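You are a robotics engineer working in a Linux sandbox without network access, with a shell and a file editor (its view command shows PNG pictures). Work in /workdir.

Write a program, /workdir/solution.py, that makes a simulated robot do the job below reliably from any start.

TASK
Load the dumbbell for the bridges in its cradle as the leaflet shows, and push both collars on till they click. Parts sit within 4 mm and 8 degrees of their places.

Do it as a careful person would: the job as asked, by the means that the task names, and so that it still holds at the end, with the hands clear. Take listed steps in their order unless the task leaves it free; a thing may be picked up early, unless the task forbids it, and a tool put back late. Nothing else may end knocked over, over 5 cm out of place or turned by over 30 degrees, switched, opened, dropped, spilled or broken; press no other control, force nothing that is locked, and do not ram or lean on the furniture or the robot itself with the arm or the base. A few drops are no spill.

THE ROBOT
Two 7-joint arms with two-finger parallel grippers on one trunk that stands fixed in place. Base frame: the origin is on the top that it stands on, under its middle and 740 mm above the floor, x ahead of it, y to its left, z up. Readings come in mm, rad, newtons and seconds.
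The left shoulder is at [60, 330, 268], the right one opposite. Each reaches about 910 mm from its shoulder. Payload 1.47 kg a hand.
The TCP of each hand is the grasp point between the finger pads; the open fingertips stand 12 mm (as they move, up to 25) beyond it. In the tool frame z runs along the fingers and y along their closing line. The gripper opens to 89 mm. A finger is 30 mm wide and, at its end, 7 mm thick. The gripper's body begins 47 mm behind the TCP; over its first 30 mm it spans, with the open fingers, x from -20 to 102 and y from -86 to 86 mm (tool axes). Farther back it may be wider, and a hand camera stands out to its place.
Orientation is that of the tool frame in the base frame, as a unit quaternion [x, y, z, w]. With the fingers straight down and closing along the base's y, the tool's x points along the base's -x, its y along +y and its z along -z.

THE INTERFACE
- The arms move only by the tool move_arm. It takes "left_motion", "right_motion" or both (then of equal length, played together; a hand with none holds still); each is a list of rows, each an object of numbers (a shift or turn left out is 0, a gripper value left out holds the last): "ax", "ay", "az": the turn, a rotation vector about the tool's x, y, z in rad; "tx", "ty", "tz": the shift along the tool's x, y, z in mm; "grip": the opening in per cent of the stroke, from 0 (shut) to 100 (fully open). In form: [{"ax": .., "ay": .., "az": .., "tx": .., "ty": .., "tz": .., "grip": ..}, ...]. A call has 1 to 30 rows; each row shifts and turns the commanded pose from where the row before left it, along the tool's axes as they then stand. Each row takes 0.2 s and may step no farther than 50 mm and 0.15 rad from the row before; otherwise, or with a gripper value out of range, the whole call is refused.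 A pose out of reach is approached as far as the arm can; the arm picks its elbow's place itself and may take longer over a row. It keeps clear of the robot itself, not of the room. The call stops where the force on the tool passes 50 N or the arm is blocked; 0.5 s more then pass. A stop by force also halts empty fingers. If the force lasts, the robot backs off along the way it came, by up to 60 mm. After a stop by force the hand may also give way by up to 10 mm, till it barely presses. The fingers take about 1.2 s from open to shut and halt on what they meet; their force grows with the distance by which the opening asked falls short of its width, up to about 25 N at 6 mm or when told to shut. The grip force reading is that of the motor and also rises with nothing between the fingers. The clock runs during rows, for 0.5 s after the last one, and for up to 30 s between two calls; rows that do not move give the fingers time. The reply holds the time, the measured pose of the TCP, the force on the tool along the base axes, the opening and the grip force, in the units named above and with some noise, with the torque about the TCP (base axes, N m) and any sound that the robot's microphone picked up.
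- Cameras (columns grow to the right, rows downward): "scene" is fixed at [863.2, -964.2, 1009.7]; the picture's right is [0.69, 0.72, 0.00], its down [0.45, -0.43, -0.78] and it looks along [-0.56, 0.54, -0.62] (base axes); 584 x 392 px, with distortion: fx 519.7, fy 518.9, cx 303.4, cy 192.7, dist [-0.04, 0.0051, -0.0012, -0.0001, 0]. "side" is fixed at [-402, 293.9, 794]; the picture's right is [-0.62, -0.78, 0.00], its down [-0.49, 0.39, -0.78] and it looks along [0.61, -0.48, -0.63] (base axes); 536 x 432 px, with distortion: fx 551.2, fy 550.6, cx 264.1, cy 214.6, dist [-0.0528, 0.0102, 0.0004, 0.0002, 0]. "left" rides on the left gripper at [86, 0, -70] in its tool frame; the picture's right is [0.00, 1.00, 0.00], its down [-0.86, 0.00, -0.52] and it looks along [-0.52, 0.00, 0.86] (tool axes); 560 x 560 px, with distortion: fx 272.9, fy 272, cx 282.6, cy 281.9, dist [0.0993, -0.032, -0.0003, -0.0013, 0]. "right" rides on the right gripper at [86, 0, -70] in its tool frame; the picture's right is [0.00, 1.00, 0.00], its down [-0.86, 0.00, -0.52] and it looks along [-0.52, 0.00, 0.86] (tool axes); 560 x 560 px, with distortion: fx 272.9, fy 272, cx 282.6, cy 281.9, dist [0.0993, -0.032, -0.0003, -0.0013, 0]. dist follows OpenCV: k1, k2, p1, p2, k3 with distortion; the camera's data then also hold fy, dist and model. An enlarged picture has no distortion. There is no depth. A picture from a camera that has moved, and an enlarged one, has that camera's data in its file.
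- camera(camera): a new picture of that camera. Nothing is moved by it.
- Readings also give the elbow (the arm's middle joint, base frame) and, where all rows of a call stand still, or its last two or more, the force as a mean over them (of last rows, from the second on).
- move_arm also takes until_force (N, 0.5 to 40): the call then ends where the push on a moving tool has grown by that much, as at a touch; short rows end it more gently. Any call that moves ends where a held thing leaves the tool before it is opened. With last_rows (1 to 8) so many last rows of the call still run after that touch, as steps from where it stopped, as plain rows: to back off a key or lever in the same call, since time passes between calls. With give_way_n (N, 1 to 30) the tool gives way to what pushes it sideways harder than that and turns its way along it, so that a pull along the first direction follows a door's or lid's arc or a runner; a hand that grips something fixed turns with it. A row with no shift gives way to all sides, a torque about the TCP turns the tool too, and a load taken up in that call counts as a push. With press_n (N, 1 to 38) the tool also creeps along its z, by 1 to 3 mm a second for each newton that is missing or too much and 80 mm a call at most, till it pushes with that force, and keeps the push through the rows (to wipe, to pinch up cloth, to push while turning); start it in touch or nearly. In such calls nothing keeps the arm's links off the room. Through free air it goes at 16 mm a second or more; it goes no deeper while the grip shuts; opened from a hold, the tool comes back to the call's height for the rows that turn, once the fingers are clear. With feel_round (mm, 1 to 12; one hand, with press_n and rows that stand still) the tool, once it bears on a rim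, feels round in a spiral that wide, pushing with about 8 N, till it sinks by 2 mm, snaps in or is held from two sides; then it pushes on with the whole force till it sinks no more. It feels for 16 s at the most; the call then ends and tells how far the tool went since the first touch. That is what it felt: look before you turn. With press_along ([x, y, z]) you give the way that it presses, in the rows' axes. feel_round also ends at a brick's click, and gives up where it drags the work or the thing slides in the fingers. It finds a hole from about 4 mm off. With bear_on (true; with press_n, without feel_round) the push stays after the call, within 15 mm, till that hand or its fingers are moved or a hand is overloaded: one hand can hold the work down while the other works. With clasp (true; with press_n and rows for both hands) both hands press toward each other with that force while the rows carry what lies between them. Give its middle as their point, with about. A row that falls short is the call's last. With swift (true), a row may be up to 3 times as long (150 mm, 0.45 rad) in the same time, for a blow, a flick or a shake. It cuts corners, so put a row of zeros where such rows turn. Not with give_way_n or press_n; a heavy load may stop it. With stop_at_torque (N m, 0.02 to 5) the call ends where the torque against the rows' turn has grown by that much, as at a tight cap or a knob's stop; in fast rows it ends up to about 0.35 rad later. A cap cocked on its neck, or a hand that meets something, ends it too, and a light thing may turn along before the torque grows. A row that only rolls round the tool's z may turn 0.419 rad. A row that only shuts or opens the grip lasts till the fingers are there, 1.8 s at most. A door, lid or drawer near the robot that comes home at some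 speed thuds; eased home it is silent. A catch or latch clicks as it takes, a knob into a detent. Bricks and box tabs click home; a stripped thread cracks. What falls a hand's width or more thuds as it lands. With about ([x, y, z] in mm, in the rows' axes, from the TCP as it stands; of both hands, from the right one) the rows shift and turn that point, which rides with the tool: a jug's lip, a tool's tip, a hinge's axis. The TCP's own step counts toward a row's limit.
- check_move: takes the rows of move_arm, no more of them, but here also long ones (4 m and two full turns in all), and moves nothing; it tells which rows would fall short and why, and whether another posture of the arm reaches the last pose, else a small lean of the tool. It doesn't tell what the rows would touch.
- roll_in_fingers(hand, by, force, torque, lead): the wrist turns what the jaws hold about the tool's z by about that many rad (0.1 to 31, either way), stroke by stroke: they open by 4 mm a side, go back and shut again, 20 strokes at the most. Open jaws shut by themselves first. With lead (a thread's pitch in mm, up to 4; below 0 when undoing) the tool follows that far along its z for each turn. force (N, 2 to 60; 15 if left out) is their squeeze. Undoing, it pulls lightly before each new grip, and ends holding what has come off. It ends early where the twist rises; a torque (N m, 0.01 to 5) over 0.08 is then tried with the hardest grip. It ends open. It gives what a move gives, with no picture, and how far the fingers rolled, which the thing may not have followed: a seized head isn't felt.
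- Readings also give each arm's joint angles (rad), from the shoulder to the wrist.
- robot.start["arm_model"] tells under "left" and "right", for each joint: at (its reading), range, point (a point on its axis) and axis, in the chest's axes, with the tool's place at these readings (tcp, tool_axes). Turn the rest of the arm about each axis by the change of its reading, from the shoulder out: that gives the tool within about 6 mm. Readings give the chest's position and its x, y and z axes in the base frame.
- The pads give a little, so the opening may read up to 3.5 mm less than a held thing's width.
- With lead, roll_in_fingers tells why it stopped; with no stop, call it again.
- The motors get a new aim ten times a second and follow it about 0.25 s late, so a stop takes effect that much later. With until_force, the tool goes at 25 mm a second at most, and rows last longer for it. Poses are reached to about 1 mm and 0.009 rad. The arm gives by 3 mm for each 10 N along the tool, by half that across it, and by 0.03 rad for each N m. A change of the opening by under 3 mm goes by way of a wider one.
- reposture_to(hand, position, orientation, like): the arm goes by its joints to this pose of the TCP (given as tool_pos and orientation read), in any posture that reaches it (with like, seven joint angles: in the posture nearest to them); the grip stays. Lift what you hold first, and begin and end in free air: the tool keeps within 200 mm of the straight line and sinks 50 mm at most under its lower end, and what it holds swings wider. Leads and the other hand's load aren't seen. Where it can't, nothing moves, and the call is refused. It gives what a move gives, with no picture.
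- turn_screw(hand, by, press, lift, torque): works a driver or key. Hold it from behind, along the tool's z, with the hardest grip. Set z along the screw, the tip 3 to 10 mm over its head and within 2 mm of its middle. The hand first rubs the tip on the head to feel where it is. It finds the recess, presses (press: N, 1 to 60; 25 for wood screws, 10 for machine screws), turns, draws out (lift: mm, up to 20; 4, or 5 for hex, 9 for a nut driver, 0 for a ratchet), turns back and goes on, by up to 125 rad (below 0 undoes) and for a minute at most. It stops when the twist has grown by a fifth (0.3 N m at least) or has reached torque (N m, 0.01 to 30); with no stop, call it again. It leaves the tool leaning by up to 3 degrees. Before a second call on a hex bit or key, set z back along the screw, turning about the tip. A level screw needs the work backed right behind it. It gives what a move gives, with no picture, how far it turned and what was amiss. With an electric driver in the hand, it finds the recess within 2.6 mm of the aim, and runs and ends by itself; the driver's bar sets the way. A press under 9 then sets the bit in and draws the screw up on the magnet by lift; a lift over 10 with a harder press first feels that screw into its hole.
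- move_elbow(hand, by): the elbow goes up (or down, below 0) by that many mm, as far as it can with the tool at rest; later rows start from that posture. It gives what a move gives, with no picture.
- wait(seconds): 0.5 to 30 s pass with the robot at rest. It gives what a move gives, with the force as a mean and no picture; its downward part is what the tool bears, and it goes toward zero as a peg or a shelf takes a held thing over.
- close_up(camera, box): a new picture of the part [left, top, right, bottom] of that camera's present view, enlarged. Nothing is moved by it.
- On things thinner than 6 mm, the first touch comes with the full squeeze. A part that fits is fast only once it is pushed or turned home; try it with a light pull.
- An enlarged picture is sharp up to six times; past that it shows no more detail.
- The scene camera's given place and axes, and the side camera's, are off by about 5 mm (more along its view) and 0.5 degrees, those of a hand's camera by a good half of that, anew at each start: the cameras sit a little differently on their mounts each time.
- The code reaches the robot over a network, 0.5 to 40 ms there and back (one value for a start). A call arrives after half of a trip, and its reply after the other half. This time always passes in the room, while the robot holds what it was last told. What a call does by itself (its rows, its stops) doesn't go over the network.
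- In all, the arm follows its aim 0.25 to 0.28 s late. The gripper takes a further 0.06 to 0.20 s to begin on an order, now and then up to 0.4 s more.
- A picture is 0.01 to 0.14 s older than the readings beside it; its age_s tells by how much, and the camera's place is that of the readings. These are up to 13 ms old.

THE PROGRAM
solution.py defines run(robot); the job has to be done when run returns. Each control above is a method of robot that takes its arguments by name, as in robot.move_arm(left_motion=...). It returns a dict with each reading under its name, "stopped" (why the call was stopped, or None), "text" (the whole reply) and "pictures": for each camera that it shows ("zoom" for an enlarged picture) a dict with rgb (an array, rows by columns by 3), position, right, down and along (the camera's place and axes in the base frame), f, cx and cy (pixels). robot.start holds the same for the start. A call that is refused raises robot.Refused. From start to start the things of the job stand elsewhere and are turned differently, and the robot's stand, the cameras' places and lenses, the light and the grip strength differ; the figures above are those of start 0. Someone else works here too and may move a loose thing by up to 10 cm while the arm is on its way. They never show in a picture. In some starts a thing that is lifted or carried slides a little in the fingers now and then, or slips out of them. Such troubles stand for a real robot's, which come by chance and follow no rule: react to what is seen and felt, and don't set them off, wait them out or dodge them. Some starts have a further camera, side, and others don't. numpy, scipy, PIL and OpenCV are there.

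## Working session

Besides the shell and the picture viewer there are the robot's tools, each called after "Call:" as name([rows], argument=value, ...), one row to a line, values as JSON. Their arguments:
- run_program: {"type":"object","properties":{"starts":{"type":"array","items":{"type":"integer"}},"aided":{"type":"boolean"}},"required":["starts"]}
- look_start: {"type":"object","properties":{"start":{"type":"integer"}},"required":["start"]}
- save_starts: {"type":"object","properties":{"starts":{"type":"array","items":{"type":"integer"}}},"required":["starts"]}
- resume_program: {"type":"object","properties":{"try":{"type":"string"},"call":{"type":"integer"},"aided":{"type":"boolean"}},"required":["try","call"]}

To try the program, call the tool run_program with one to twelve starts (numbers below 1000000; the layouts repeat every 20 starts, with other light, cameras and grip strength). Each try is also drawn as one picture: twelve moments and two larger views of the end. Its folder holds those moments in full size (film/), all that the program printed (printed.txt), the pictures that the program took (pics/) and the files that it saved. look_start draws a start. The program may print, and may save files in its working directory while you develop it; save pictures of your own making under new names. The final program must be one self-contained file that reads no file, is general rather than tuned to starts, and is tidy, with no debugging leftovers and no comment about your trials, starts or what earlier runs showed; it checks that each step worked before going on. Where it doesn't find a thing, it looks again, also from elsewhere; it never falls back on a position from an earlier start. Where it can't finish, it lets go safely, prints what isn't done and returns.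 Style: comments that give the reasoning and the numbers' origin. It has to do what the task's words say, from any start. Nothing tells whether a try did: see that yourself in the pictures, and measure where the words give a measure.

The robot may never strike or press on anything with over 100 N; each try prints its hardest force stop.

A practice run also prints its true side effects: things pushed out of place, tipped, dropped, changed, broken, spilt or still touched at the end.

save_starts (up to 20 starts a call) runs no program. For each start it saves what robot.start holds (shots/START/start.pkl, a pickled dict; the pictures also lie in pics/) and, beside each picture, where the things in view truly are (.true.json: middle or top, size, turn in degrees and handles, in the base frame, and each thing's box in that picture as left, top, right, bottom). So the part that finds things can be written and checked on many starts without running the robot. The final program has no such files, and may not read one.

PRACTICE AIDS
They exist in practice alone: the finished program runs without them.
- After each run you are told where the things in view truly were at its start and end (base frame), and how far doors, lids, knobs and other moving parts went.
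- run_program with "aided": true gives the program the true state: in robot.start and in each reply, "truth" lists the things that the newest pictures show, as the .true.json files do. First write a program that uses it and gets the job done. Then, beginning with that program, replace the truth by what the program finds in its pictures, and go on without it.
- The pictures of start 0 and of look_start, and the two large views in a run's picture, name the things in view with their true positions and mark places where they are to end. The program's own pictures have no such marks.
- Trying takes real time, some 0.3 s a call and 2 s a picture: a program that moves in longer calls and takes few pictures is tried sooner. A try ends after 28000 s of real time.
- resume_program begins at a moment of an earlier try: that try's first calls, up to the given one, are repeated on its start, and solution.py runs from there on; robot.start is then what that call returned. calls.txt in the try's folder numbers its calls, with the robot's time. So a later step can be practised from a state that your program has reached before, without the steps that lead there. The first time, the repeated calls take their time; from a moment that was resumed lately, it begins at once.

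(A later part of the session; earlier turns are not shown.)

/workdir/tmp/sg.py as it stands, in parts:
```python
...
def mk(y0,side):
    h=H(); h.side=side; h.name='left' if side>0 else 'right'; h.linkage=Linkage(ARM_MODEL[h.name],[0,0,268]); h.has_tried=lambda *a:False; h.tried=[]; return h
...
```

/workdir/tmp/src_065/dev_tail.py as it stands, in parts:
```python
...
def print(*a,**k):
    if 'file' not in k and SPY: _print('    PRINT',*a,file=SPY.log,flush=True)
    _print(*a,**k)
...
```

```bash
cd /workdir && cat tmp/qs3.py; echo ----; cat tmp/qs4.py | head -60; echo ----; cat tmp/cov5.py; echo ---; cat res.py; cat tmp/b1.py; ls runs | tail -12
```

```text
exec(open('tmp/sg.py').read().split("if __name__=='__main__':\n  for")[0])
np.set_printoptions(precision=2,suppress=True,linewidth=200)
rows=pickle.load(open('tmp/qs.pkl','rb'))
def joints(L,q):
    turns = Rotation.from_rotvec(L.axes * (q - L.at)[:, None]).as_matrix()
    R,t=np.eye(3),np.zeros(3); out=[]
    for point,step in zip(L.points,turns):
        out.append(R@point+t); t=t+R@(point-step@point); R=R@step
    return np.array(out+[R@L.tcp+t]),R@L.tool
def seg(a,b,c,d):
    s=np.linspace(0,1,21)[:,None]; A=a+s*(b-a); B=c+s*(d-c)
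    return np.linalg.norm(A[:,None]-B[None],axis=2).min()
def feat(L,q):
    J,R=joints(L,q); S=J[0]; foot=S*[1,1,0]
    return np.array([np.linalg.norm((J[7]-250*R[:,2]-S)[:2]), np.linalg.norm(J[4]-S), np.linalg.norm((J[4]-S)[:2]), J[4][2], seg(J[4],J[4],S,J[2]), seg(J[6],J[7],foot,S), seg(J[3],J[4],foot,S), np.linalg.norm(J[7]+R@[110,0,-85]-S)])
print('wristXY  |J5-S|  J5xy  J5z  J5-upper  hand-ped  fore-ped cam-S')
for hand,side in (('l',1),('r',-1)):
    L=mk(0,side).linkage
    for kind in ('repo','move'):
        rs=[r for r in rows if r[3]==hand and r[2]==kind]
        F=np.array([feat(L,r[5]) for r in rs]); print(hand,kind); print(np.percentile(F,[0,0.2,1,5],axis=0))
L=mk(0,1).linkage
for q in ([-0.05,-1.,0.84,3.02,1.03,1.49,0.5],[0.18,-1.82,1.13,2.98,1.19,1.91,1.21],[0.01,-1.66,0.88,2.92,0.89,1.71,1.21],[2.12,-0.49,-0.24,2.89,-0.53,1.13,2.61]): print(feat(L,np.array(q)))
----
exec(open('tmp/sg.py').read().split("if __name__=='__main__':\n  for")[0])
import multiprocessing as mp
np.set_printoptions(precision=2,suppress=True,linewidth=200)
rows=pickle.load(open('tmp/qs.pkl','rb')); L=mk(0,1).linkage
left=[r for r in rows if r[3]=='l' and int(r[0][:3])>=50]
pairs=[(a,b) for a,b in zip(left,left[1:]) if a[0]==b[0] and b[2]=='move' and np.linalg.norm(a[4]-b[4])>25]
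def jac(q):
    p,R,_=L.forward(q); J=[]
    for i in range(7):
        d=np.zeros(7); d[i]=1e-5; p2,R2,_=L.forward(q+d); J.append(np.r_[p2-p,200*rotvec(R2@R.T)]/1e-5)
    return np.array(J).T
def follow(q,p1,R1,n=8):
    p0,R0,_=L.forward(q)
    for i in list(range(1,n+1))+[n]:
        p,R,_=L.forward(q); e=np.r_[p0+(p1-p0)*i/n-p,200*rotvec(between(R0,R1,i/n)@R.T)]
        q=q+np.linalg.pinv(jac(q))@e
    return q
def f(ab):
    a,b=ab; p,R,W=L.forward(b[5]); q=follow(a[5],p,R)
    return L.forward(a[5])[2],W,L.forward(q)[2],np.linalg.norm(a[4]-b[4]),q
if __name__=='__main__':
    with mp.Pool(2) as P: out=P.map(f,pairs,chunksize=20)
    A=np.array([o[:4] for o in out]); print(len(A)); e=A[:,1]-A[:,2]; print(np.percentile(e,[0,1,10,50,90,99,100]))
    for i in list(np.argsort(-A[:,1])[:8])+list(np.argsort(-e)[:6])+list(np.argsort(-A[:,2])[:6]): print(A[i],pairs[i][1][:2],pairs[i][0][5],pairs[i][1][5],out[i][4])
----
exec(open('tmp/sg.py').read().split("if __name__=='__main__':\n  for")[0])
import multiprocessing as mp, traceback
class Done(Exception): pass
def stop(*a,**k): raise Done()
def case(a):
    y0,side,part,flat,x,y=a; part={'L':LARGE,'S':SMALL,'C':COLLAR}[part]
    k={LARGE:(2,1),SMALL:(3,2),COLLAR:(4,3)}[part]
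    st=station(y0,[k,k]); h=mk(y0,side); job=Job.__new__(Job); job.station=st
    h.open_to=stop
    p=st.place(x,side*y,part.half if flat else part.radius); R=turn(X,90) if flat else np.eye(3)
    if st.clearance(p+part.shape[0][::4]@R.T+[0,0,1.5])<-1: return '#'
    for c,f in (('.',job.pick),('p',job.pull_out),('t',job.turn_up),('l',job.lift_out),('d',job.drag)):
        try: f(h,part,p,R)
        except Done: return c
    return 'X'
if __name__=='__main__':
  xs=(122,30,5,-20,-45,-80); ys=(75,135,160,185,210)
  with mp.Pool(2) as P:
    for y0,side in ((-50,1),(-50,-1),(0,-1),(-100,-1)):
        cols=[]
        for part,flat in (('S',1),('C',1)):
            r=P.map(case,[(y0,side,part,flat,x,y) for x in xs for y in ys]); cols.append([''.join(r[i*len(ys):(i+1)*len(ys)]) for i in range(len(xs))])
        print(y0,side,'S C flat; columns',ys)
        for i,x in enumerate(xs): print('%4d'%x,'  '.join(c[i] for c in cols),flush=True)
---
# python res.py RUN body.py : dev build that resumes with the calibration of RUN and runs body(job, spy)
import sys,pickle,subprocess,numpy as np
from scipy.spatial.transform import Rotation
V=pickle.load(open('runs/%s/views.pkl'%sys.argv[1],'rb'))
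mount={};gain={};poses=[]
for v in V:
    mount[v['hand']]=list(map(float,v['mount']))
    if np.ndim(v['gain']): gain[v['hand']]=list(map(float,v['gain']))
    if v.get('who')=='calibrate': poses.append((v['p'],v['R']))
origin=np.mean([p for p,_ in poses],axis=0).tolist(); axes=Rotation.from_matrix([R for _,R in poses]).mean().as_matrix().tolist()
open('tmp/res_tail.py','w').write('''
STATE=%r
def setup(job,done):
    """done: (left count, right count) of parts gone from the racks; all but 'lost' are loaded"""
    st=job.station
    if any(g for g,_ in done): st.add_bar()
    for h,(gone,loaded) in zip(job.hands,done):
        items=[(q,st.place(x,h.side*y,q.height)) for q,x,y in((LARGE,123,186),(LARGE,123,232),(SMALL,121,278),(COLLAR,118.5,324))]
        _stock(st,h.side,items); st.stock=[i for i in st.stock if not any(i is j for j in items[:gone])]
        st.loaded+=[(q,st.on_axis(h,home)) for q,home in STEPS[:loaded]]
def _run(spy):
    r=spy.r
    start=dict(r.wait(seconds=0.5)); start['arm_model']=ARM_MODEL
    start['pictures']={n:r.camera(camera=n)['pictures'][n] for n in ('left','right')}
    spy.start=start
    job=Job(spy); job.station=Station(np.array(STATE['origin']),np.array(STATE['axes']),[h.linkage.shoulder for h in job.hands])
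    for h in job.hands:
        h.mount=np.array(STATE['mount'].get(h.name,[0]*6)); h.gain=np.array(STATE['gain'].get(h.name,[1,1,1.]))
    try: body(job,spy)
    except (Trouble,Again,spy.Refused) as why: print('Not done:',repr(why))
'''%dict(origin=origin,axes=axes,mount=mount,gain=gain)+open(sys.argv[2]).read())
subprocess.run(['./mk.sh','tmp/res_tail.py'])
print(origin)
def body(job,spy):
    setup(job,[(4,3),(4,4)])
    h=job.left; job.missing.append('x'); job.attempt(h,'x',lambda t: job.load(h,COLLAR,106.5,1))
062_start509
063_start509
064_start509
065_start509
066_start480
066_start481
066_start482
066_start484
066_start485
066_start486
066_start488
066_start489
```

```bash
cd /workdir && grep -n "" runs/066_start482/log.txt | awk -F: '$1>=535 && $1<=600' | cut -c1-260
```

```text
535:      changed [('small', 246, 96, 38, -178, 89)]
536:361 544s move l [265.6, 94.5, 90.3] F [0.0, 0.6, 0.7] M [-0.03, -0.02, -0.04] w 18.5 q [ 0.   -0.24  0.78  2.63  0.4   0.87  0.46] W353  
537:362 546s move l [285.1, 94.5, 179.5] F [0.3, 0.1, 0.5] M [-0.02, 0.01, -0.01] w 18.5 q [ 0.01 -0.39  0.67  2.46  0.38  1.19  0.44] W364  
538:363 547s repo l [299.3, 199.8, 260.0] F [-0.5, -1.1, 0.4] M [0.03, 0.01, -0.01] w 18.5 q [-0.25 -0.68  0.53  2.43  0.35  1.51  0.1 ] W346  
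539:364 549s wait l [299.3, 200.0, 259.8] F [-0.5, -0.4, 0.3] M [0.01, -0.02, -0.02] w 18.5 q [-0.25 -0.68  0.53  2.43  0.35  1.51  0.1 ] W346  
540:365 close_up {'camera': 'left', 'box': [0, 0, 560, 560]}
541:366 550s repo l [271.5, 128.1, 230.0] F [0.0, 0.2, -0.4] M [0.02, 0.03, 0.0] w 18.5 q [-0.13 -0.65  0.66  2.46  0.46  1.42 -0.51] W351  
542:367 552s repo l [244.3, 55.7, 199.5] F [1.2, 0.7, -0.3] M [-0.01, -0.01, -0.05] w 18.5 q [ 0.02 -0.51  0.79  2.44  0.49  1.26 -1.06] W353  
543:368 553s wait l [244.2, 55.5, 200.2] F [0.1, 0.5, -0.2] M [0.0, -0.02, -0.02] w 18.5 q [ 0.02 -0.51  0.78  2.44  0.49  1.26 -1.06] W353  
544:369 close_up {'camera': 'left', 'box': [157, 167, 347, 357]}
545:      changed [('leaflet', 671, -50, 133, 90, 0)]
546:370 556s repo l [278.4, 91.1, 199.8] F [-1.0, -0.4, -0.3] M [-0.03, -0.01, -0.01] w 18.5 q [-0.09 -0.51  0.75  2.45  0.45  1.27  0.4 ] W350  
547:371 557s wait l [278.3, 91.0, 199.7] F [-0.7, -0.3, 0.6] M [0.0, -0.02, -0.01] w 18.5 q [-0.09 -0.51  0.75  2.45  0.45  1.27  0.4 ] W350  
548:372 close_up {'camera': 'left', 'box': [184, 131, 382, 330]}
549:373 560s repo l [243.7, 125.6, 199.7] F [-0.6, 0.2, 0.7] M [0.02, 0.02, 0.02] w 18.5 q [-0.12 -0.75  0.73  2.57  0.56  1.4   1.84] W342  
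550:374 561s wait l [243.9, 125.5, 199.8] F [0.2, 0.2, 0.6] M [0.0, -0.02, 0.0] w 18.5 q [-0.12 -0.75  0.73  2.57  0.56  1.4   1.83] W342  
551:375 close_up {'camera': 'left', 'box': [217, 166, 408, 357]}
552:    FIT locate v58 [246.02  95.83  37.67] moved [-0.99 -1.02 -0.33] axis [0. 1. 0.] share 0.95 [('small', [246.0, 96.0, 38.0], 180.0, 90)]
553:    FIT locate v58 [245.76 106.87  27.87] moved [-1.25 10.02 23.37] axis [0.06 0.49 0.87] share 0.24 [('small', [246.0, 96.0, 38.0], 180.0, 90)]
554:376 566s move l [243.8, 125.5, 199.7] F [-0.7, 0.1, 0.0] M [-0.03, -0.02, 0.03] w 30.1 q [-0.12 -0.75  0.73  2.57  0.56  1.4   1.83] W342  
555:      changed [('leaflet', 671, -50, 133, 90, 0)]
556:377 569s repo l [261.9, 95.5, 155.3] F [0.8, 0.5, -0.2] M [0.01, -0.01, -0.03] w 30.1 q [-0.02 -0.45  0.75  2.55  0.46  1.15  0.4 ] W355  
557:378 570s wait l [261.9, 95.5, 155.3] F [-0.3, 0.0, -0.1] M [0.01, -0.01, -0.01] w 30.1 q [-0.02 -0.45  0.75  2.55  0.47  1.15  0.4 ] W355  
558:379 close_up {'camera': 'left', 'box': [197, 153, 368, 324]}
559:    FIT confirm v59 [246.24  95.72  37.98] moved [ 0.22 -0.11  0.  ] axis [-0.  1.  0.] share 0.98 [('small', [246.0, 96.0, 38.0], 180.0, 90)]
560:380 571s move l [254.7, 94.1, 121.5] F [0.2, 0.7, -0.5] M [0.01, 0.01, -0.02] w 30.1 q [-0.02 -0.38  0.8   2.61  0.48  1.03  0.41] W350  
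561:381 572s move l [254.9, 95.0, 121.3] F [0.4, 0.5, -0.7] M [-0.02, 0.05, 0.01] w 30.1 q [-0.02 -0.39  0.8   2.62  0.48  1.03  0.41] W351  
562:382 574s move l [246.1, 95.9, 82.1] F [1.1, -0.1, 0.1] M [0.0, 0.0, -0.02] w 30.1 q [-0.03 -0.29  0.86  2.68  0.48  0.87  0.43] W345  
563:383 576s move l [246.1, 95.9, 82.1] F [-0.2, 0.1, -0.3] M [0.05, 0.01, 0.01] w 8.6 q [-0.03 -0.29  0.86  2.68  0.48  0.87  0.43] W345  
564:      changed [('small', 246, 96, 77, 180, 90)]
565:384 579s move l [246.6, 96.2, 121.3] F [-0.3, -0.1, -2.4] M [0.02, -0.01, -0.02] w 8.6 q [ 0.01 -0.41  0.79  2.64  0.5   1.04  0.41] W353  
566:385 580s wait l [246.5, 96.2, 121.6] F [0.4, -0.5, -2.4] M [0.02, 0.01, 0.0] w 8.6 q [ 0.01 -0.41  0.79  2.64  0.5   1.04  0.41] W353  
567:386 close_up {'camera': 'left', 'box': [155, 168, 410, 422]}
568:    FIT part_in_hand v60 [245.85  95.98  76.72] moved [-0.79 -0.36 -0.76] axis [-0.01 -1.   -0.  ] share 0.91 [('small', [246.0, 96.0, 77.0], 180.0, 90)]
569:    FIT part_in_hand v60 [245.56  95.98  76.59] moved [11.8  -0.53 20.87] axis [-0.01 -1.   -0.  ] share 0.89 [('small', [246.0, 96.0, 77.0], 180.0, 90)]
570:      changed [('small', 239, 95, 77, -180, 90)]
571:387 581s move l [239.5, 94.8, 121.0] F [1.3, 0.1, -2.6] M [-0.01, -0.01, -0.04] w 8.6 q [ 0.03 -0.43  0.79  2.65  0.52  1.04  0.43] W353  
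572:388 582s wait l [239.7, 94.9, 121.1] F [0.1, -0.1, -2.2] M [0.01, 0.0, 0.0] w 8.6 q [ 0.03 -0.43  0.79  2.65  0.52  1.04  0.43] W353  
573:389 close_up {'camera': 'left', 'box': [155, 168, 410, 423]}
574:    FIT part_in_hand v61 [239.08  94.69  76.55] moved [-0.76 -0.4  -0.43] axis [ 0. -1. -0.] share 0.90 [('small', [239.0, 95.0, 77.0], -180.0, 90)]
575:    FIT part_in_hand v61 [238.98  94.68  76.51] moved [12.02 -0.48 21.29] axis [ 0. -1. -0.] share 0.89 [('small', [239.0, 95.0, 77.0], -180.0, 90)]
576:      changed [('small', 239, 95, 62, -180, 90)]
577:390 584s move l [239.2, 95.1, 105.7] F [-0.5, 1.0, -2.8] M [-0.01, 0.0, -0.03] w 8.6 q [ 0.02 -0.39  0.81  2.67  0.52  0.98  0.43] W350  
578:      changed [('small', 124, 92, 62, -180, 90)]
579:391 589s move l [128.4, 91.9, 106.0] F [0.1, -0.6, -2.3] M [-0.02, -0.02, 0.0] w 8.6 q [ 0.29 -0.64  0.81  2.81  0.77  1.17  0.5 ] W377  
580:392 590s wait l [128.6, 92.2, 105.8] F [0.4, -0.3, -2.9] M [0.01, -0.01, 0.01] w 8.6 q [ 0.29 -0.64  0.81  2.81  0.77  1.17  0.5 ] W377  
581:393 close_up {'camera': 'left', 'box': [155, 169, 410, 424]}
582:    FIT part_in_hand v62 [124.76  91.86  64.22] moved [ 0.37 -0.43  2.33] axis [ 0. -1. -0.] share 0.84 [('small', [124.0, 92.0, 62.0], -180.0, 90)]
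583:    FIT part_in_hand v62 [124.48  91.85  64.07] moved [15.06 -0.46 22.58] axis [ 0. -1. -0.] share 0.83 [('small', [124.0, 92.0, 62.0], -180.0, 90)]
584:      changed [('small', 124, 91, 62, -180, 90)]
585:394 591s move l [128.2, 91.1, 106.1] F [0.7, -0.2, -2.4] M [0.01, -0.04, -0.02] w 8.6 q [ 0.29 -0.64  0.81  2.81  0.77  1.17  0.5 ] W377  
586:      changed [('small', 125, 91, 62, -180, 90)]
587:395 592s move l [129.2, 91.1, 105.3] F [0.4, 0.2, -2.2] M [0.01, -0.05, 0.0] w 8.6 q [ 0.29 -0.63  0.81  2.81  0.77  1.16  0.5 ] W376  
588:396 593s wait l [129.2, 91.1, 105.4] F [-0.2, 0.2, -1.7] M [0.0, -0.02, 0.02] w 8.6 q [ 0.29 -0.63  0.81  2.81  0.77  1.16  0.5 ] W376  
589:      changed [('small', 125, 60, 61, -180, 90)]
590:397 596s move l [130.0, 59.9, 105.0] F [0.1, 0.0, -1.8] M [-0.01, 0.01, -0.03] w 8.6 q [ 0.25 -0.52  0.89  2.72  0.76  1.1   0.56] W357  
591:398 597s wait l [129.8, 60.1, 105.3] F [0.0, -0.5, -2.5] M [0.0, -0.02, 0.01] w 8.6 q [ 0.25 -0.52  0.89  2.73  0.76  1.1   0.56] W357  
592:399 598s move l [129.9, 60.0, 105.3] F [-0.4, -0.4, 0.0] M [-0.03, -0.01, -0.02] w 16.9 q [ 0.25 -0.52  0.89  2.73  0.76  1.1   0.56] W357  
593:400 600s move l [148.3, 60.3, 162.9] F [-0.3, -0.1, -1.1] M [0.0, -0.02, -0.03] w 16.9 q [ 0.22 -0.62  0.77  2.62  0.67  1.31  0.56] W374  
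594:401 602s repo l [166.5, 87.1, 150.7] F [-0.8, -0.4, 0.3] M [0.03, -0.02, -0.01] w 16.9 q [ 0.04 -0.55  0.79  2.62  0.67  1.37  1.98] W355  
595:402 604s move l [166.2, 87.3, 150.9] F [0.1, -0.3, 0.1] M [0.0, -0.03, 0.02] w 31.9 q [ 0.04 -0.55  0.79  2.62  0.67  1.37  1.98] W355  
596:403 605s move l [146.8, 87.7, 110.4] F [0.1, -0.2, 0.3] M [0.01, -0.02, 0.02] w 31.9 q [ 0.07 -0.51  0.87  2.71  0.74  1.24  1.97] W348  
597:404 607s move l [130.9, 87.3, 74.6] F [-0.1, -0.8, -0.4] M [0.04, -0.02, -0.04] w 31.9 q [ 0.09 -0.43  0.96  2.77  0.81  1.09  1.97] W338  
598:      changed [('small', 125, 40, 61, 180, 90)]
599:405 610s move l [130.8, 60.1, 75.2] F [-0.4, 2.0, -0.2] M [-0.02, 0.01, -0.02] w 31.9 q [ 0.05 -0.34  1.03  2.71  0.79  1.04  2.04] W328 stopped in row 14 (left hand): UNTIL; the commanded pose now lies on the row's line, as far along as the tool  
600:406 611s move l [129.7, 68.1, 73.9] F [-0.1, 0.1, -0.7] M [-0.01, 0.01, 0.01] w 31.9 q [ 0.07 -0.36  1.01  2.73  0.8   1.05  2.02] W331  
```

```bash
cd /workdir && awk '/^5(4[0-9]|[5-9][0-9]) /,/^600 /' runs/066_start482/log.txt | grep -v "FIT\|close_up" | cut -c1-250 | head -70
```

```text
541 817s move l [248.4, 273.7, 88.8] F [0.0, -0.8, -0.5] M [0.0, -0.01, -0.03] w 56.0 q [-0.17 -0.89  0.6   3.07  0.55  1.    1.47] W341  
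542 820s move l [245.7, 273.5, 49.1] F [0.4, -0.6, -0.4] M [0.02, 0.02, 0.0] w 56.0 q [-0.01 -0.65  0.47  3.14  0.46  0.71  1.58] W380  
543 822s move l [246.8, 273.0, 50.5] F [-1.0, 1.6, 6.3] M [0.02, 0.03, -0.05] w 42.5 q [-0.01 -0.66  0.47  3.14  0.46  0.71  1.58] W381  
      changed [('lock', 246, 274, 63, -179, 90)]
544 824s move l [247.0, 273.1, 77.4] F [0.3, -0.2, -0.1] M [-0.01, 0.04, 0.02] w 42.5 q [-0.02 -0.8   0.44  3.1   0.41  0.89  1.59] W381  
545 826s wait l [247.0, 273.0, 77.3] F [-1.2, -0.8, -0.2] M [-0.01, 0.02, 0.0] w 42.5 q [-0.02 -0.8   0.44  3.1   0.41  0.89  1.59] W381  
      changed [('lock', 245, 254, 63, 180, 90)]
547 827s move l [246.1, 253.2, 76.7] F [-1.0, -1.0, -0.6] M [0.0, -0.01, 0.0] w 42.5 q [ 0.01 -0.73  0.48  3.07  0.45  0.88  1.64] W383  
      changed [('lock', 241, 216, 35, -146, 1)]
548 828s move l [245.8, 253.3, 76.5] F [0.5, 0.7, 0.0] M [0.01, 0.01, 0.01] w 47.8 q [ 0.01 -0.74  0.48  3.07  0.45  0.88  1.64] W383  
      changed [('lock', 242, 215, 35, -146, 0)]
549 830s wait l [245.8, 253.3, 76.4] F [-0.4, -0.2, 0.1] M [-0.01, -0.01, -0.05] w 47.8 q [ 0.01 -0.74  0.48  3.07  0.45  0.88  1.64] W383  
550 831s move l [245.8, 253.3, 76.4] F [0.3, 0.0, 0.3] M [0.01, 0.01, 0.01] w 0.0 q [ 0.01 -0.74  0.48  3.07  0.45  0.88  1.64] W383  
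DROP left 44 at [246. 253.  76.] [('lock', 242, 215, 35, -146, 0)]
    PRINT the left collar at 106 mm: it slipped out of the fingers
551 832s move l [245.8, 253.3, 76.4] F [0.3, 0.4, 0.4] M [-0.03, 0.02, -0.02] w 10.3 q [ 0.01 -0.73  0.48  3.07  0.45  0.88  1.64] W383  
552 834s move l [253.5, 253.7, 165.8] F [0.5, 0.2, -0.2] M [-0.03, 0.01, 0.01] w 10.3 q [-0.04 -0.93  0.37  2.88  0.32  1.25  1.64] W382  
553 837s repo l [299.2, 200.6, 260.3] F [0.1, 0.3, 0.9] M [0.02, -0.01, -0.02] w 10.3 q [-0.25 -0.68  0.53  2.43  0.35  1.51  0.1 ] W346  
554 838s wait l [299.1, 200.4, 259.9] F [0.0, -0.2, -0.7] M [-0.03, 0.0, 0.0] w 10.3 q [-0.25 -0.68  0.53  2.43  0.35  1.51  0.1 ] W346  
556 841s repo l [239.2, 180.6, 200.1] F [0.2, -0.3, -0.5] M [-0.01, 0.02, 0.01] w 10.3 q [-0.17 -0.89  0.64  2.67  0.52  1.47 -1.46] W336  
557 842s wait l [239.3, 180.5, 200.2] F [-0.1, -0.1, 0.5] M [-0.03, 0.01, 0.03] w 10.3 q [-0.17 -0.89  0.64  2.67  0.52  1.47 -1.46] W336  
559 845s repo l [274.2, 215.8, 199.7] F [-0.3, 0.6, -0.5] M [0.0, -0.02, -0.03] w 10.3 q [-0.23 -0.77  0.56  2.65  0.41  1.39  0.04] W341  
560 846s wait l [274.3, 215.7, 199.9] F [-0.9, 0.3, -1.0] M [0.02, 0.03, -0.01] w 10.3 q [-0.23 -0.77  0.56  2.65  0.41  1.39  0.04] W341  
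562 848s repo l [239.4, 251.4, 199.4] F [0.7, 0.3, -0.5] M [-0.01, 0.03, 0.01] w 10.3 q [-0.22 -0.96  0.46  2.76  0.38  1.49  1.52] W339  
563 850s wait l [239.6, 251.2, 199.5] F [-0.1, 0.3, 0.1] M [0.02, -0.03, -0.03] w 10.3 q [-0.22 -0.96  0.46  2.76  0.38  1.49  1.52] W339  
565 854s move l [239.6, 251.3, 199.4] F [0.4, 0.1, -0.7] M [0.0, 0.0, 0.0] w 53.8 q [-0.22 -0.96  0.46  2.76  0.38  1.49  1.52] W339  
566 855s repo l [247.5, 244.3, 118.9] F [0.2, 0.5, -0.2] M [0.0, 0.0, -0.01] w 53.8 q [-0.3  -0.87  0.34  3.04  0.73  1.21  0.94] W337  
567 857s wait l [247.6, 244.4, 118.9] F [0.4, -0.8, 0.0] M [0.0, 0.0, 0.01] w 53.8 q [-0.3  -0.87  0.34  3.04  0.73  1.21  0.94] W337  
569 858s move l [244.2, 231.0, 87.3] F [0.2, -0.3, -0.7] M [-0.04, -0.03, 0.02] w 53.8 q [-0.23 -0.78  0.41  3.09  0.85  1.06  0.92] W351  
570 858s move l [245.3, 229.6, 87.7] F [-0.5, 0.3, -0.2] M [0.0, 0.01, 0.02] w 53.8 q [-0.23 -0.77  0.41  3.09  0.86  1.05  0.92] W351  
571 859s move l [245.3, 229.7, 87.7] F [0.1, -0.3, -0.7] M [0.02, 0.03, 0.01] w 53.8 q [-0.23 -0.77  0.41  3.09  0.86  1.05  0.92] W351  
572 862s move l [244.6, 231.9, 85.9] F [0.3, -0.5, 0.2] M [0.0, -0.03, 0.0] w 53.8 q [ 0.59 -0.89 -0.76  3.14 -0.19  0.8   1.61] W545 stopped in row 1 (left hand): the arm was blocked (forearm on something outside); the commanded pose is now th ['the
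    PRINT the left collar at 106 mm: the fingers met something on their way in
573 863s move l [244.5, 231.9, 85.8] F [0.0, 1.2, 0.5] M [0.0, 0.02, 0.0] w 63.5 q [ 0.59 -0.89 -0.76  3.14 -0.19  0.8   1.61] W545  ['hardest press of base, trunk or arm so far: 135 N', 'stops so far: 1']
574 865s move l [250.9, 259.9, 146.3] F [0.7, 0.7, 0.6] M [-0.02, -0.01, -0.01] w 63.5 q [ 0.51 -1.08 -0.68  3.01 -0.17  1.12  1.63] W545  ['hardest press of base, trunk or arm so far: 135 N', 'stops so far: 1']
575 867s repo l [266.9, 239.7, 184.3] F [-0.5, -0.1, -0.1] M [-0.02, 0.04, 0.03] w 63.5 q [-0.28 -0.88  0.35  2.82  0.55  1.36  0.79] W341  ['hardest press of base, trunk or arm so far: 135 N', 'stops so far: 1']
576 868s repo l [282.5, 220.0, 222.1] F [0.0, -0.5, 0.7] M [0.01, 0.04, -0.01] w 63.5 q [-0.28 -0.81  0.46  2.63  0.47  1.44  0.48] W338  ['hardest press of base, trunk or arm so far: 135 N', 'stops so far: 1']
577 869s repo l [299.7, 199.8, 259.9] F [0.2, 0.5, -0.7] M [-0.01, -0.01, 0.0] w 63.5 q [-0.25 -0.68  0.53  2.43  0.35  1.51  0.1 ] W346  ['hardest press of base, trunk or arm so far: 135 N', 'stops so far: 1']
578 871s wait l [299.5, 200.0, 259.8] F [-0.7, -0.6, -0.3] M [-0.01, -0.01, -0.01] w 63.5 q [-0.25 -0.68  0.53  2.43  0.35  1.51  0.1 ] W346  ['hardest press of base, trunk or arm so far: 135 N', 'stops so far: 1']
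580 873s repo l [239.1, 181.2, 199.8] F [0.2, 0.8, -0.8] M [0.01, 0.0, 0.02] w 63.5 q [-0.18 -0.9   0.64  2.67  0.53  1.47 -1.46] W335  ['hardest press of base, trunk or arm so far: 135 N', 'stops so far: 1']
581 875s wait l [239.2, 181.2, 200.0] F [0.2, -0.9, -0.3] M [0.03, 0.01, 0.01] w 63.5 q [-0.18 -0.9   0.64  2.67  0.52  1.47 -1.46] W335  ['hardest press of base, trunk or arm so far: 135 N', 'stops so far: 1']
583 877s repo l [274.1, 216.7, 199.8] F [0.4, 0.1, 0.6] M [0.02, 0.01, -0.02] w 63.5 q [-0.23 -0.78  0.56  2.65  0.41  1.39  0.04] W341  ['hardest press of base, trunk or arm so far: 135 N', 'stops so far: 1']
584 879s wait l [274.0, 216.7, 200.1] F [-0.3, 0.0, -0.6] M [-0.01, -0.01, -0.01] w 63.5 q [-0.23 -0.78  0.56  2.65  0.41  1.39  0.04] W341  ['hardest press of base, trunk or arm so far: 135 N', 'stops so far: 1']
586 881s repo l [238.8, 251.3, 199.8] F [-0.1, -1.1, -0.1] M [-0.02, 0.01, -0.04] w 63.5 q [-0.22 -0.97  0.47  2.76  0.38  1.49  1.53] W338  ['hardest press of base, trunk or arm so far: 135 N', 'stops so far: 1']
587 883s wait l [239.0, 251.2, 199.9] F [0.7, 0.2, 0.6] M [0.03, -0.02, 0.0] w 63.5 q [-0.22 -0.97  0.47  2.76  0.38  1.49  1.53] W338  ['hardest press of base, trunk or arm so far: 135 N', 'stops so far: 1']
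589 886s move l [239.0, 251.2, 199.8] F [-0.3, -0.1, -1.1] M [0.03, 0.02, -0.02] w 53.7 q [-0.22 -0.97  0.47  2.76  0.38  1.49  1.53] W338  ['hardest press of base, trunk or arm so far: 135 N', 'stops so far: 1']
590 888s repo l [261.5, 237.9, 119.6] F [-0.8, 0.2, 0.2] M [0.02, 0.03, 0.0] w 53.7 q [-0.36 -0.58  0.46  2.84  0.61  1.22  0.55] W348  ['hardest press of base, trunk or arm so far: 135 N', 'stops so far: 1']
591 890s wait l [261.2, 237.9, 119.7] F [0.1, -0.2, 0.5] M [0.01, 0.0, 0.02] w 53.7 q [-0.36 -0.58  0.46  2.84  0.61  1.22  0.55] W348  ['hardest press of base, trunk or arm so far: 135 N', 'stops so far: 1']
593 891s move l [252.2, 226.9, 87.5] F [0.4, -0.5, 0.2] M [0.02, 0.04, 0.01] w 53.7 q [-0.32 -0.51  0.51  2.9   0.69  1.09  0.54] W354  ['hardest press of base, trunk or arm so far: 135 N', 'stops so far: 1']
594 893s move l [241.0, 213.2, 52.1] F [0.3, -0.7, 0.9] M [-0.04, -0.06, -0.01] w 53.7 q [-0.27 -0.39  0.58  2.95  0.79  0.92  0.52] W363  ['hardest press of base, trunk or arm so far: 135 N', 'stops so far: 1']
      changed [('lock', 243, 215, 35, -145, 0)]
595 894s move l [241.7, 213.2, 53.1] F [0.8, -0.5, 3.0] M [0.05, 0.0, 0.0] w 42.6 q [-0.27 -0.4   0.58  2.95  0.79  0.93  0.51] W362  ['hardest press of base, trunk or arm so far: 135 N', 'stops so far: 1']
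      changed [('lock', 242, 215, 129, -145, 0)]
596 899s move l [241.3, 213.7, 146.9] F [0.5, -0.1, -0.1] M [0.03, 0.0, 0.02] w 42.6 q [-0.28 -0.74  0.45  2.85  0.65  1.36  0.64] W344  ['hardest press of base, trunk or arm so far: 135 N', 'stops so far: 1']
597 901s repo r [300.8, -430.3, 300.1] F [0.0, 0.1, -0.3] M [0.0, 0.0, -0.03] w 31.6 q [-0.34 -0.61 -0.    2.35 -0.06  1.56 -0.33] W344  ['hardest press of base, trunk or arm so far: 135 N', 'stops so far: 1']
      changed [('lock', 244, 166, 113, -146, 27)]
598 902s repo l [242.0, 156.2, 128.3] F [0.3, -0.4, -0.1] M [-0.01, -0.01, 0.02] w 42.6 q [-0.04 -0.53  0.74  2.68  0.41  1.18  1.32] W354  ['hardest press of base, trunk or arm so far: 135 N', 'stops so far: 1']
      changed [('lock', 246, 115, 102, -159, 62)]
599 904s repo l [243.1, 98.5, 109.0] F [-0.3, -0.5, -0.3] M [-0.02, -0.02, -0.01] w 42.6 q [ 1.08  0.17 -0.02  2.25 -0.21  1.42  2.25] W283  ['hardest press of base, trunk or arm so far: 135 N', 'stops so far: 1']
      changed [('lock', 245, 59, 93, 179, 90), ('leaflet', 671, -50, 133, 90, 0)]
600 906s repo l [245.3, 40.9, 91.0] F [0.6, -0.8, -0.1] M [-0.03, -0.03, 0.0] w 42.6 q [ 1.43  0.68 -0.23  1.75 -0.23  1.8   2.82] W135  ['hardest press of base, trunk or arm so far: 135 N', 'stops so far: 1']
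```

```bash
cd /workdir && awk '/^(49[0-9]|5[0-2][0-9]) /,/^535 /' runs/066_start488/log.txt | grep -v "FIT\|close_up" | cut -c1-250 | head -50; cat tmp/sg.py | head -40; cat tmp/qs.py
```

```text
490 720s move l [209.9, 262.7, 59.1] F [-0.6, 1.0, 0.7] M [0.04, 0.01, 0.0] w 43.5 q [-0.08 -0.73  0.58  3.09  0.54  0.98  1.54] W362  
      changed [('lock', 206, 265, 63, -180, 90)]
491 723s move l [208.8, 264.3, 74.8] F [0.4, 0.1, 0.6] M [0.01, 0.03, -0.01] w 43.5 q [-0.08 -0.82  0.55  3.08  0.5   1.08  1.54] W363  
492 724s wait l [209.0, 264.2, 74.8] F [-0.5, 0.1, -0.3] M [0.01, -0.01, 0.0] w 43.5 q [-0.08 -0.81  0.55  3.08  0.5   1.08  1.54] W363  
      changed [('lock', 217, 234, 63, 180, 90)]
494 726s move l [220.2, 233.5, 75.1] F [-0.2, 0.7, -0.2] M [-0.01, -0.03, -0.02] w 43.5 q [-0.07 -0.69  0.62  3.    0.54  1.03  1.62] W360  
      changed [('lock', 218, 226, 44, 175, 59)]
495 727s move l [220.1, 233.6, 75.1] F [0.6, -0.9, 0.0] M [-0.02, -0.03, 0.03] w 48.3 q [-0.07 -0.69  0.62  3.    0.54  1.03  1.62] W361  
496 728s wait l [220.1, 233.6, 75.1] F [1.2, 0.1, -0.2] M [0.0, 0.01, 0.04] w 48.3 q [-0.07 -0.69  0.62  3.    0.54  1.03  1.62] W361  
      changed [('lock', 215, 226, 45, 172, 56)]
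497 730s move l [221.5, 232.2, 76.8] F [1.1, -0.7, 4.5] M [-0.06, 0.0, 0.02] w 39.5 q [-0.06 -0.69  0.62  3.    0.55  1.03  1.61] W361  
DROP left 44 at [222. 232.  77.] [('lock', 215, 226, 45, 172, 56)]
    PRINT the left collar at 106 mm: it slipped out of the fingers
      changed [('lock', 223, 216, 35, -179, 0)]
498 732s move l [222.1, 232.3, 77.7] F [0.0, -0.4, 0.1] M [0.02, -0.01, 0.0] w 49.8 q [-0.07 -0.69  0.61  3.    0.54  1.03  1.61] W361  
499 734s move l [239.7, 231.4, 162.5] F [-1.0, 0.2, -0.1] M [-0.01, 0.01, -0.03] w 49.8 q [-0.12 -0.82  0.49  2.8   0.4   1.35  1.63] W361  
500 736s repo l [299.4, 249.3, 260.0] F [0.8, -0.2, -0.2] M [-0.02, 0.03, 0.01] w 49.8 q [-0.34 -0.73  0.47  2.47  0.3   1.53 -0.04] W335  
501 738s wait l [299.4, 249.3, 260.1] F [-0.3, -0.1, 0.3] M [0.01, 0.04, -0.02] w 49.8 q [-0.34 -0.73  0.47  2.47  0.3   1.53 -0.04] W335  
503 740s repo l [234.4, 178.8, 200.4] F [0.5, -0.6, 0.0] M [-0.03, -0.03, 0.05] w 49.8 q [-0.17 -0.92  0.64  2.68  0.53  1.48 -1.46] W336  
504 742s wait l [234.5, 178.9, 200.4] F [-1.8, 0.2, 0.3] M [-0.01, -0.03, -0.01] w 49.8 q [-0.17 -0.92  0.64  2.68  0.53  1.48 -1.46] W336  
506 744s repo l [269.5, 213.6, 200.6] F [-0.7, -0.2, -0.8] M [-0.04, -0.01, -0.01] w 49.8 q [-0.22 -0.79  0.56  2.65  0.42  1.4   0.04] W341  
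507 746s wait l [269.5, 213.6, 200.5] F [-0.3, -0.8, -0.4] M [0.0, 0.03, -0.01] w 49.8 q [-0.22 -0.79  0.56  2.65  0.42  1.4   0.04] W340  
509 748s repo l [234.4, 248.4, 200.0] F [0.0, -0.5, 0.4] M [-0.01, -0.02, 0.04] w 49.8 q [-0.22 -0.98  0.47  2.76  0.39  1.5   1.53] W338  
510 749s wait l [234.4, 248.4, 200.0] F [0.2, -0.1, 0.5] M [0.05, 0.0, 0.03] w 49.8 q [-0.22 -0.98  0.47  2.76  0.39  1.5   1.53] W338  
512 754s move l [234.4, 248.5, 199.9] F [-0.5, -0.6, -0.8] M [0.02, 0.0, 0.01] w 53.4 q [-0.22 -0.98  0.47  2.76  0.39  1.5   1.53] W338  
513 756s repo l [234.2, 245.7, 118.7] F [0.2, 0.3, -0.2] M [-0.01, 0.04, 0.02] w 53.4 q [-0.34 -0.83  0.35  3.01  0.69  1.28  0.77] W333  
514 757s wait l [234.3, 245.6, 118.7] F [-0.5, 0.1, 0.1] M [0.02, 0.03, 0.02] w 53.4 q [-0.34 -0.84  0.35  3.01  0.69  1.28  0.78] W333  
516 758s move l [227.9, 230.1, 88.1] F [0.7, 0.4, -0.6] M [-0.03, -0.03, 0.05] w 53.4 q [-0.27 -0.77  0.43  3.07  0.81  1.14  0.77] W346  
517 759s move l [229.4, 230.6, 88.0] F [0.2, 0.1, 0.3] M [-0.01, -0.02, -0.01] w 53.4 q [-0.27 -0.76  0.43  3.06  0.81  1.14  0.77] W346  
518 762s move l [224.1, 215.1, 52.0] F [-1.1, 0.2, 1.8] M [-0.03, -0.06, -0.04] w 53.9 q [ 0.48 -0.59 -0.33  3.16  0.44  0.67  1.07] W482  
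      changed [('lock', 226, 215, 35, -180, 0)]
519 763s move l [225.9, 215.0, 53.3] F [1.9, -0.5, 6.7] M [0.02, 0.05, 0.0] w 43.2 q [ 0.48 -0.59 -0.33  3.16  0.44  0.67  1.07] W483  
520 764s move l [225.9, 215.0, 53.3] F [1.0, -1.4, 5.2] M [0.02, 0.05, -0.03] w 43.2 q [ 0.48 -0.59 -0.33  3.16  0.44  0.67  1.07] W483  
    PRINT the left collar at 106 mm: the way was blocked
521 765s move l [225.9, 215.1, 53.3] F [1.6, -0.7, 5.3] M [0.02, 0.03, 0.01] w 43.2 q [ 0.48 -0.59 -0.33  3.16  0.44  0.67  1.07] W483  
      changed [('lock', 225, 215, 35, -180, 0)]
522 766s move l [225.5, 215.1, 53.2] F [0.3, 0.6, -0.5] M [0.01, -0.02, 0.01] w 53.0 q [ 0.48 -0.59 -0.33  3.16  0.43  0.67  1.07] W482  
523 768s move l [237.6, 251.7, 131.6] F [-0.3, -0.4, 0.9] M [-0.01, -0.01, 0.01] w 53.0 q [ 0.21 -0.86 -0.29  3.02  0.23  1.13  1.15] W467  
524 770s repo l [268.3, 250.6, 196.3] F [0.5, -0.7, 0.3] M [0.0, 0.0, -0.01] w 53.0 q [-0.3  -0.83  0.36  2.74  0.47  1.41  0.43] W339  
525 771s repo l [299.8, 249.2, 260.8] F [0.3, -0.4, -0.3] M [-0.01, 0.0, -0.02] w 53.0 q [-0.34 -0.73  0.47  2.47  0.31  1.53 -0.04] W334  
526 772s wait l [299.7, 249.3, 260.5] F [0.1, 0.4, -0.3] M [0.03, 0.03, 0.01] w 53.0 q [-0.34 -0.73  0.47  2.47  0.31  1.53 -0.04] W334  
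528 775s repo l [234.1, 178.0, 199.7] F [-0.1, 0.2, -0.3] M [0.01, -0.01, -0.01] w 53.0 q [-0.17 -0.92  0.65  2.68  0.53  1.48 -1.46] W336  
529 776s wait l [234.0, 178.4, 199.6] F [-0.5, 0.0, 0.1] M [-0.02, -0.01, 0.02] w 53.0 q [-0.17 -0.92  0.64  2.68  0.53  1.48 -1.46] W336  
531 779s repo l [268.4, 213.0, 199.9] F [0.0, 0.0, 0.0] M [-0.01, -0.02, 0.03] w 53.0 q [-0.22 -0.8   0.56  2.66  0.42  1.4   0.05] W341  
532 780s wait l [268.4, 213.1, 200.0] F [0.3, -0.2, 0.2] M [0.02, 0.05, -0.03] w 53.0 q [-0.22 -0.8   0.56  2.66  0.42  1.4   0.04] W340  
534 782s repo l [234.1, 248.7, 200.0] F [-0.4, -0.1, -0.5] M [0.03, -0.01, 0.02] w 53.0 q [-0.21 -0.99  0.47  2.77  0.39  1.5   1.53] W338  
535 784s wait l [234.1, 248.6, 200.0] F [0.4, 0.4, 0.3] M [-0.02, -0.01, -0.01] w 53.0 q [-0.21 -0.99  0.47  2.76  0.39  1.5   1.53] W338  
import sys,pickle; sys.path.insert(0,".")
exec(''.join(open('src/%s.py'%n).read() for n in 'a_head b_arm c_vision d_hand e_station f_job dev_model'.split()))
class H: pass
def mk(y0,side):
    h=H(); h.side=side; h.name='left' if side>0 else 'right'; h.linkage=Linkage(ARM_MODEL[h.name],[0,0,268]); h.has_tried=lambda *a:False; h.tried=[]; return h
def station(y0,done):
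    st=Station(np.array([124.6,y0,0]),np.eye(3),[mk(y0,s).linkage.shoulder for s in (1,-1)])
    st.add_bar()
    for side,(gone,loaded) in zip((1,-1),done):
        h=mk(y0,side)
        items=[(q,st.place(x,side*y,q.height)) for q,x,y in((LARGE,123,186),(LARGE,123,232),(SMALL,121,278),(COLLAR,118.5,324))]
        st.add_rack(side,items); st.stock=[i for i in st.stock if not any(i is j for j in items[:gone])]
        st.loaded+=[(q,st.on_axis(h,home)) for q,home in STEPS[:loaded]]
    return st
if __name__=='__main__':
  for y0,side,part,p,done in ((-100,-1,LARGE,(84,-244,48),[(1,1),(2,1)]),(-100,1,SMALL,(77,43,38),[(3,2),(2,2)])):
    st=station(y0,done); h=mk(y0,side); p=np.array(p,float)
    st.boxes[4]=(st.local(np.zeros(3))+(-110,-30,80),st.local(np.zeros(3))+(80,30,118))
    res=[]
    for lean in range(10,61,5):
      for ang in range(-10,91,10):   # where on the rim, from the top forward
        for depth in (10,14,20):
            R=attitude(180,lean); opening=part.width+8
            tipc=p+(part.radius-depth)*np.array([math.sin(math.radians(ang)),0,math.cos(math.radians(ang))])
            tcp=tipc-fingertip(part.width)*R[:,2]
            room=st.clearance(sweep(gripper(opening),[(tcp-80*R[:,2],R),(tcp,R),(tcp+60*X,R)]))
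            cr=205-np.linalg.norm((tcp-250*R[:,2]-h.linkage.shoulder)[:2])
            res.append((round(room-max(cr-10,0),1),round(room,1),round(cr),lean,ang,depth,tcp.round()))
    res.sort(key=lambda r:-r[0]); print(part.name); [print(r) for r in res[:8]]
exec(open('tmp/sg.py').read().split("if __name__=='__main__':\n  for")[0])
import glob,collections
np.set_printoptions(precision=2,suppress=True,linewidth=200)
rows=[];ref=collections.Counter()
for f in sorted(glob.glob('runs/0[3-6]*/log.txt')):
    run=f.split('/')[1]
    if int(run[:3])<35: continue
    prev=None
    for l in open(f):
        m=re.match(r'(\d+) \d+s (repo|move) ([lr]) \[(.*?)\].* q \[(.*?)\] W(\d+)',l)
        if m:
            q=np.array(m[5].split(),float); rows.append((run,int(m[1]),m[2],m[3],np.array(m[4].split(','),float),q,int(m[6]))); prev=rows[-1]
        elif 'reposture_to REFUSED' in l: ref[run]+=1; print('REF',run,l.split()[0],prev[3],prev[4],prev[5]) if 0 else 0
pickle.dump(rows,open('tmp/qs.pkl','wb'))
for hand in 'lr':
  for kind in ('repo','move'):
    Q=np.array([r[5] for r in rows if r[2]==kind and r[3]==hand])
    print(hand,kind,len(Q)); print(np.percentile(Q,[0,0.1,1,50,99,99.9,100],axis=0))
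print('high W repo')
for r in rows:
    if r[2]=='repo' and r[3]=='l' and r[6]>425: print(r)
```

```bash
cd /workdir && grep -l "check_move" -r runs/*/calls.txt | head; grep -n "check_move" src/*.py src_v1/*.py 2>/dev/null | head; cat src/dev_log.py src/dev_tail.py src/dev_drop.py; python - <<'E'
exec(open('tmp/sg.py').read().split("if __name__=='__main__':\n  for")[0])
L=mk(0,1).linkage; print(L.low,L.high)
E
```

```text
runs/004_start1/calls.txt
runs/005_start3/calls.txt

np.set_printoptions(precision=2, suppress=True, linewidth=200)
import pickle
class Spy:
    """dev only: logs calls"""
    def __init__(s,robot,verbose=True):
        s.r=robot; s.start=robot.start; s.Refused=robot.Refused; s.n=0; s.verbose=verbose; s.truth=robot.start.get('truth')
        s.link=Linkage(ARM_MODEL['left'],[0,0,268]) if 'arm_model' not in robot.start else Linkage(robot.start['arm_model']['left'],robot.start['chest position'])
        s.maxW=0; s.log=open('log.txt','w')
    def __getattr__(s,name):
        f=getattr(s.r,name)
        def g(**kw):
            s.n+=1
            try: r=f(**kw)
            except s.Refused as e:
                print(s.n,name,'REFUSED',e,file=s.log,flush=True); raise
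            if 'truth' in r:
                old={} if not s.truth else {(t['name'],tuple(t['centre'])) for t in s.truth}
                ch=[(t['name'].split()[0],*map(int,t['centre']),int(t['yaw']),t['tilt']) for t in r['truth'] if (t['name'],tuple(t['centre'])) not in old]
                s.truth=r['truth']
                if ch and name not in('camera','close_up'): print('      changed',ch,file=s.log,flush=True)
            if name in('camera','close_up'):
                s.pic=dict(r['pictures'].get('zoom',{}))
                print(s.n,name,kw,file=s.log,flush=True)
            elif 'left_tool_pos' in r:
                W=s.link.forward(np.array(r['left_joint angles']))[2]; s.maxW=max(s.maxW,W)
                h=kw.get('hand') or ('left' if 'left_motion' in kw else 'right' if 'right_motion' in kw else getattr(s,'h','left')); s.h=h
                extra=[l for l in r['text'].split('\n') if not l.startswith(('left_','right_','time','chest','left joints','right joints','stopped','head pan'))]
                print(s.n,'%.0fs'%r['time'],name[:4],h[0],r[h+'_tool_pos'],'F',r[h+'_ft_force'],'M',r[h+'_moment'],'w',r[h+'_width'],'q',np.array(r[h+'_joint angles']),'W%d'%W,(r['stopped'] or '').replace('the force on the tool changed by as much as was asked','UNTIL')[:110],extra or '',file=s.log,flush=True)
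            else: print(s.n,name,r['text'][:300],file=s.log,flush=True)
            return r
        return g
    def say(s,*a): print('   ',*a,file=s.log,flush=True)
    def T(s,only=None):
        s.camera(camera='scene')
        s.say('T',[(t['name'].split()[0],*map(int,t['centre']),int(t['yaw']),t['tilt']) for t in s.truth or [] if t['name']!='leaflet' and t['centre'][0]<200 or (only and only in t['name'])])

_run, _fit, _look = run, fit, Hand.look
SPY=None; VIEWS=[]
def fit(views, shape, shade, p, R, *a, **k):
    import inspect
    out=_fit(views, shape, shade, p, R, *a, **k)
    who=inspect.stack()[1].function
    near=sorted(SPY.truth or [],key=lambda t:np.linalg.norm(np.array(t['centre'])-out[0]))[:1]
    SPY.say('FIT',who,'v%d'%(len(VIEWS)-1),out[0],'moved',out[0]-p,'axis',out[1][:,1],'share %.2f'%out[2],[(t['name'].split()[0],t['centre'],t['yaw'],t['tilt']) for t in near])
    for v in VIEWS[-len(views):]: v.update(who=who,p0=p,R0=R,p=out[0],R=out[1],shape=shape)
    return out
def look(self,*a,**k):
    v=_look(self,*a,**k); VIEWS.append(dict(pic=SPY.pic,mount=self.mount,tp=self.p,tR=self.R,hand=self.name,n=SPY.n,truth=SPY.truth,gain=self.gain)); return v
Hand.look=look
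_bih=Job.bar_in_hand
def bih(hand,held):
    out=_bih(hand,held); SPY.say('BARHELD',held,out,out is not None and hand.where(out),[t['centre'] for t in SPY.truth or [] if 'bar' in t['name']]); return out
Job.bar_in_hand=staticmethod(bih)
_print=print
def print(*a,**k):
    if 'file' not in k and SPY: _print('    PRINT',*a,file=SPY.log,flush=True)
    _print(*a,**k)
_stock=Station.add_rack
def add_rack(self,side,stock):
    SPY.say('STOCK',[(q.name,p.round().tolist()) for q,p in stock]); _stock(self,side,stock)
Station.add_rack=add_rack
def run(robot):
    global SPY
    SPY=Spy(robot)
    try: _run(SPY)
    finally:
        for v in VIEWS: v['pic']['rgb']=cv2.imencode('.jpg',v['pic']['rgb'],[1,96])[1]
        pickle.dump(VIEWS,open('views.pkl','wb')); print('calls',SPY.n,'maxW %.0f'%SPY.maxW)

# dev only: practise the recovery by letting parts fall on purpose
_take,_carry=Hand.take,Hand.carry
RNG=None; ARMED={}
def take(self,p,width):
    global RNG
    if RNG is None: RNG=np.random.default_rng(int(abs(SPY.start['pictures']['left']['rgb'].astype(int).sum()))%100000)
    _take(self,p,width)
    again=ARMED.get('last')==(self.name,width) and ARMED.get('fell')
    ARMED.update(last=(self.name,width),fell=False,d=(8+200*RNG.random()**1.5) if RNG.random()<(0.05 if again or width>70 else 0.55) else 1e9)
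def carry(self,width,p,R=None):
    p0,R0=self.aim; n=np.linalg.norm(np.array(p)-p0)
    if n>ARMED.get('d',1e9):
        t=ARMED['d']/n; ARMED.update(d=1e9,fell=True)
        self.line(p0+t*(p-p0),between(R0,R0 if R is None else R,t),step=5)
        self.open_to(self.width+5); self.feel(); self.open_to(0)
        print('DROP',self.name,width,'at',self.p.round(),[(t['name'].split()[0],*map(int,t['centre']),int(t['yaw']),t['tilt']) for t in SPY.truth if 'leaf' not in t['name'] and (t['tilt'] not in (89,90,91) or t['centre'][2] not in (37,43,53,60,61,62))],file=SPY.log)
        self.check_hold(width)
    ARMED['d']=ARMED.get('d',1e9)-n
    _carry(self,width,p,R)
Hand.take,Hand.carry=take,carry
[-3.05433 -2.02458 -3.05433 -0.05236 -3.05433  0.      -3.05433] [3.05433 2.05949 3.05433 3.15905 3.05433 3.10669 3.05433]
```

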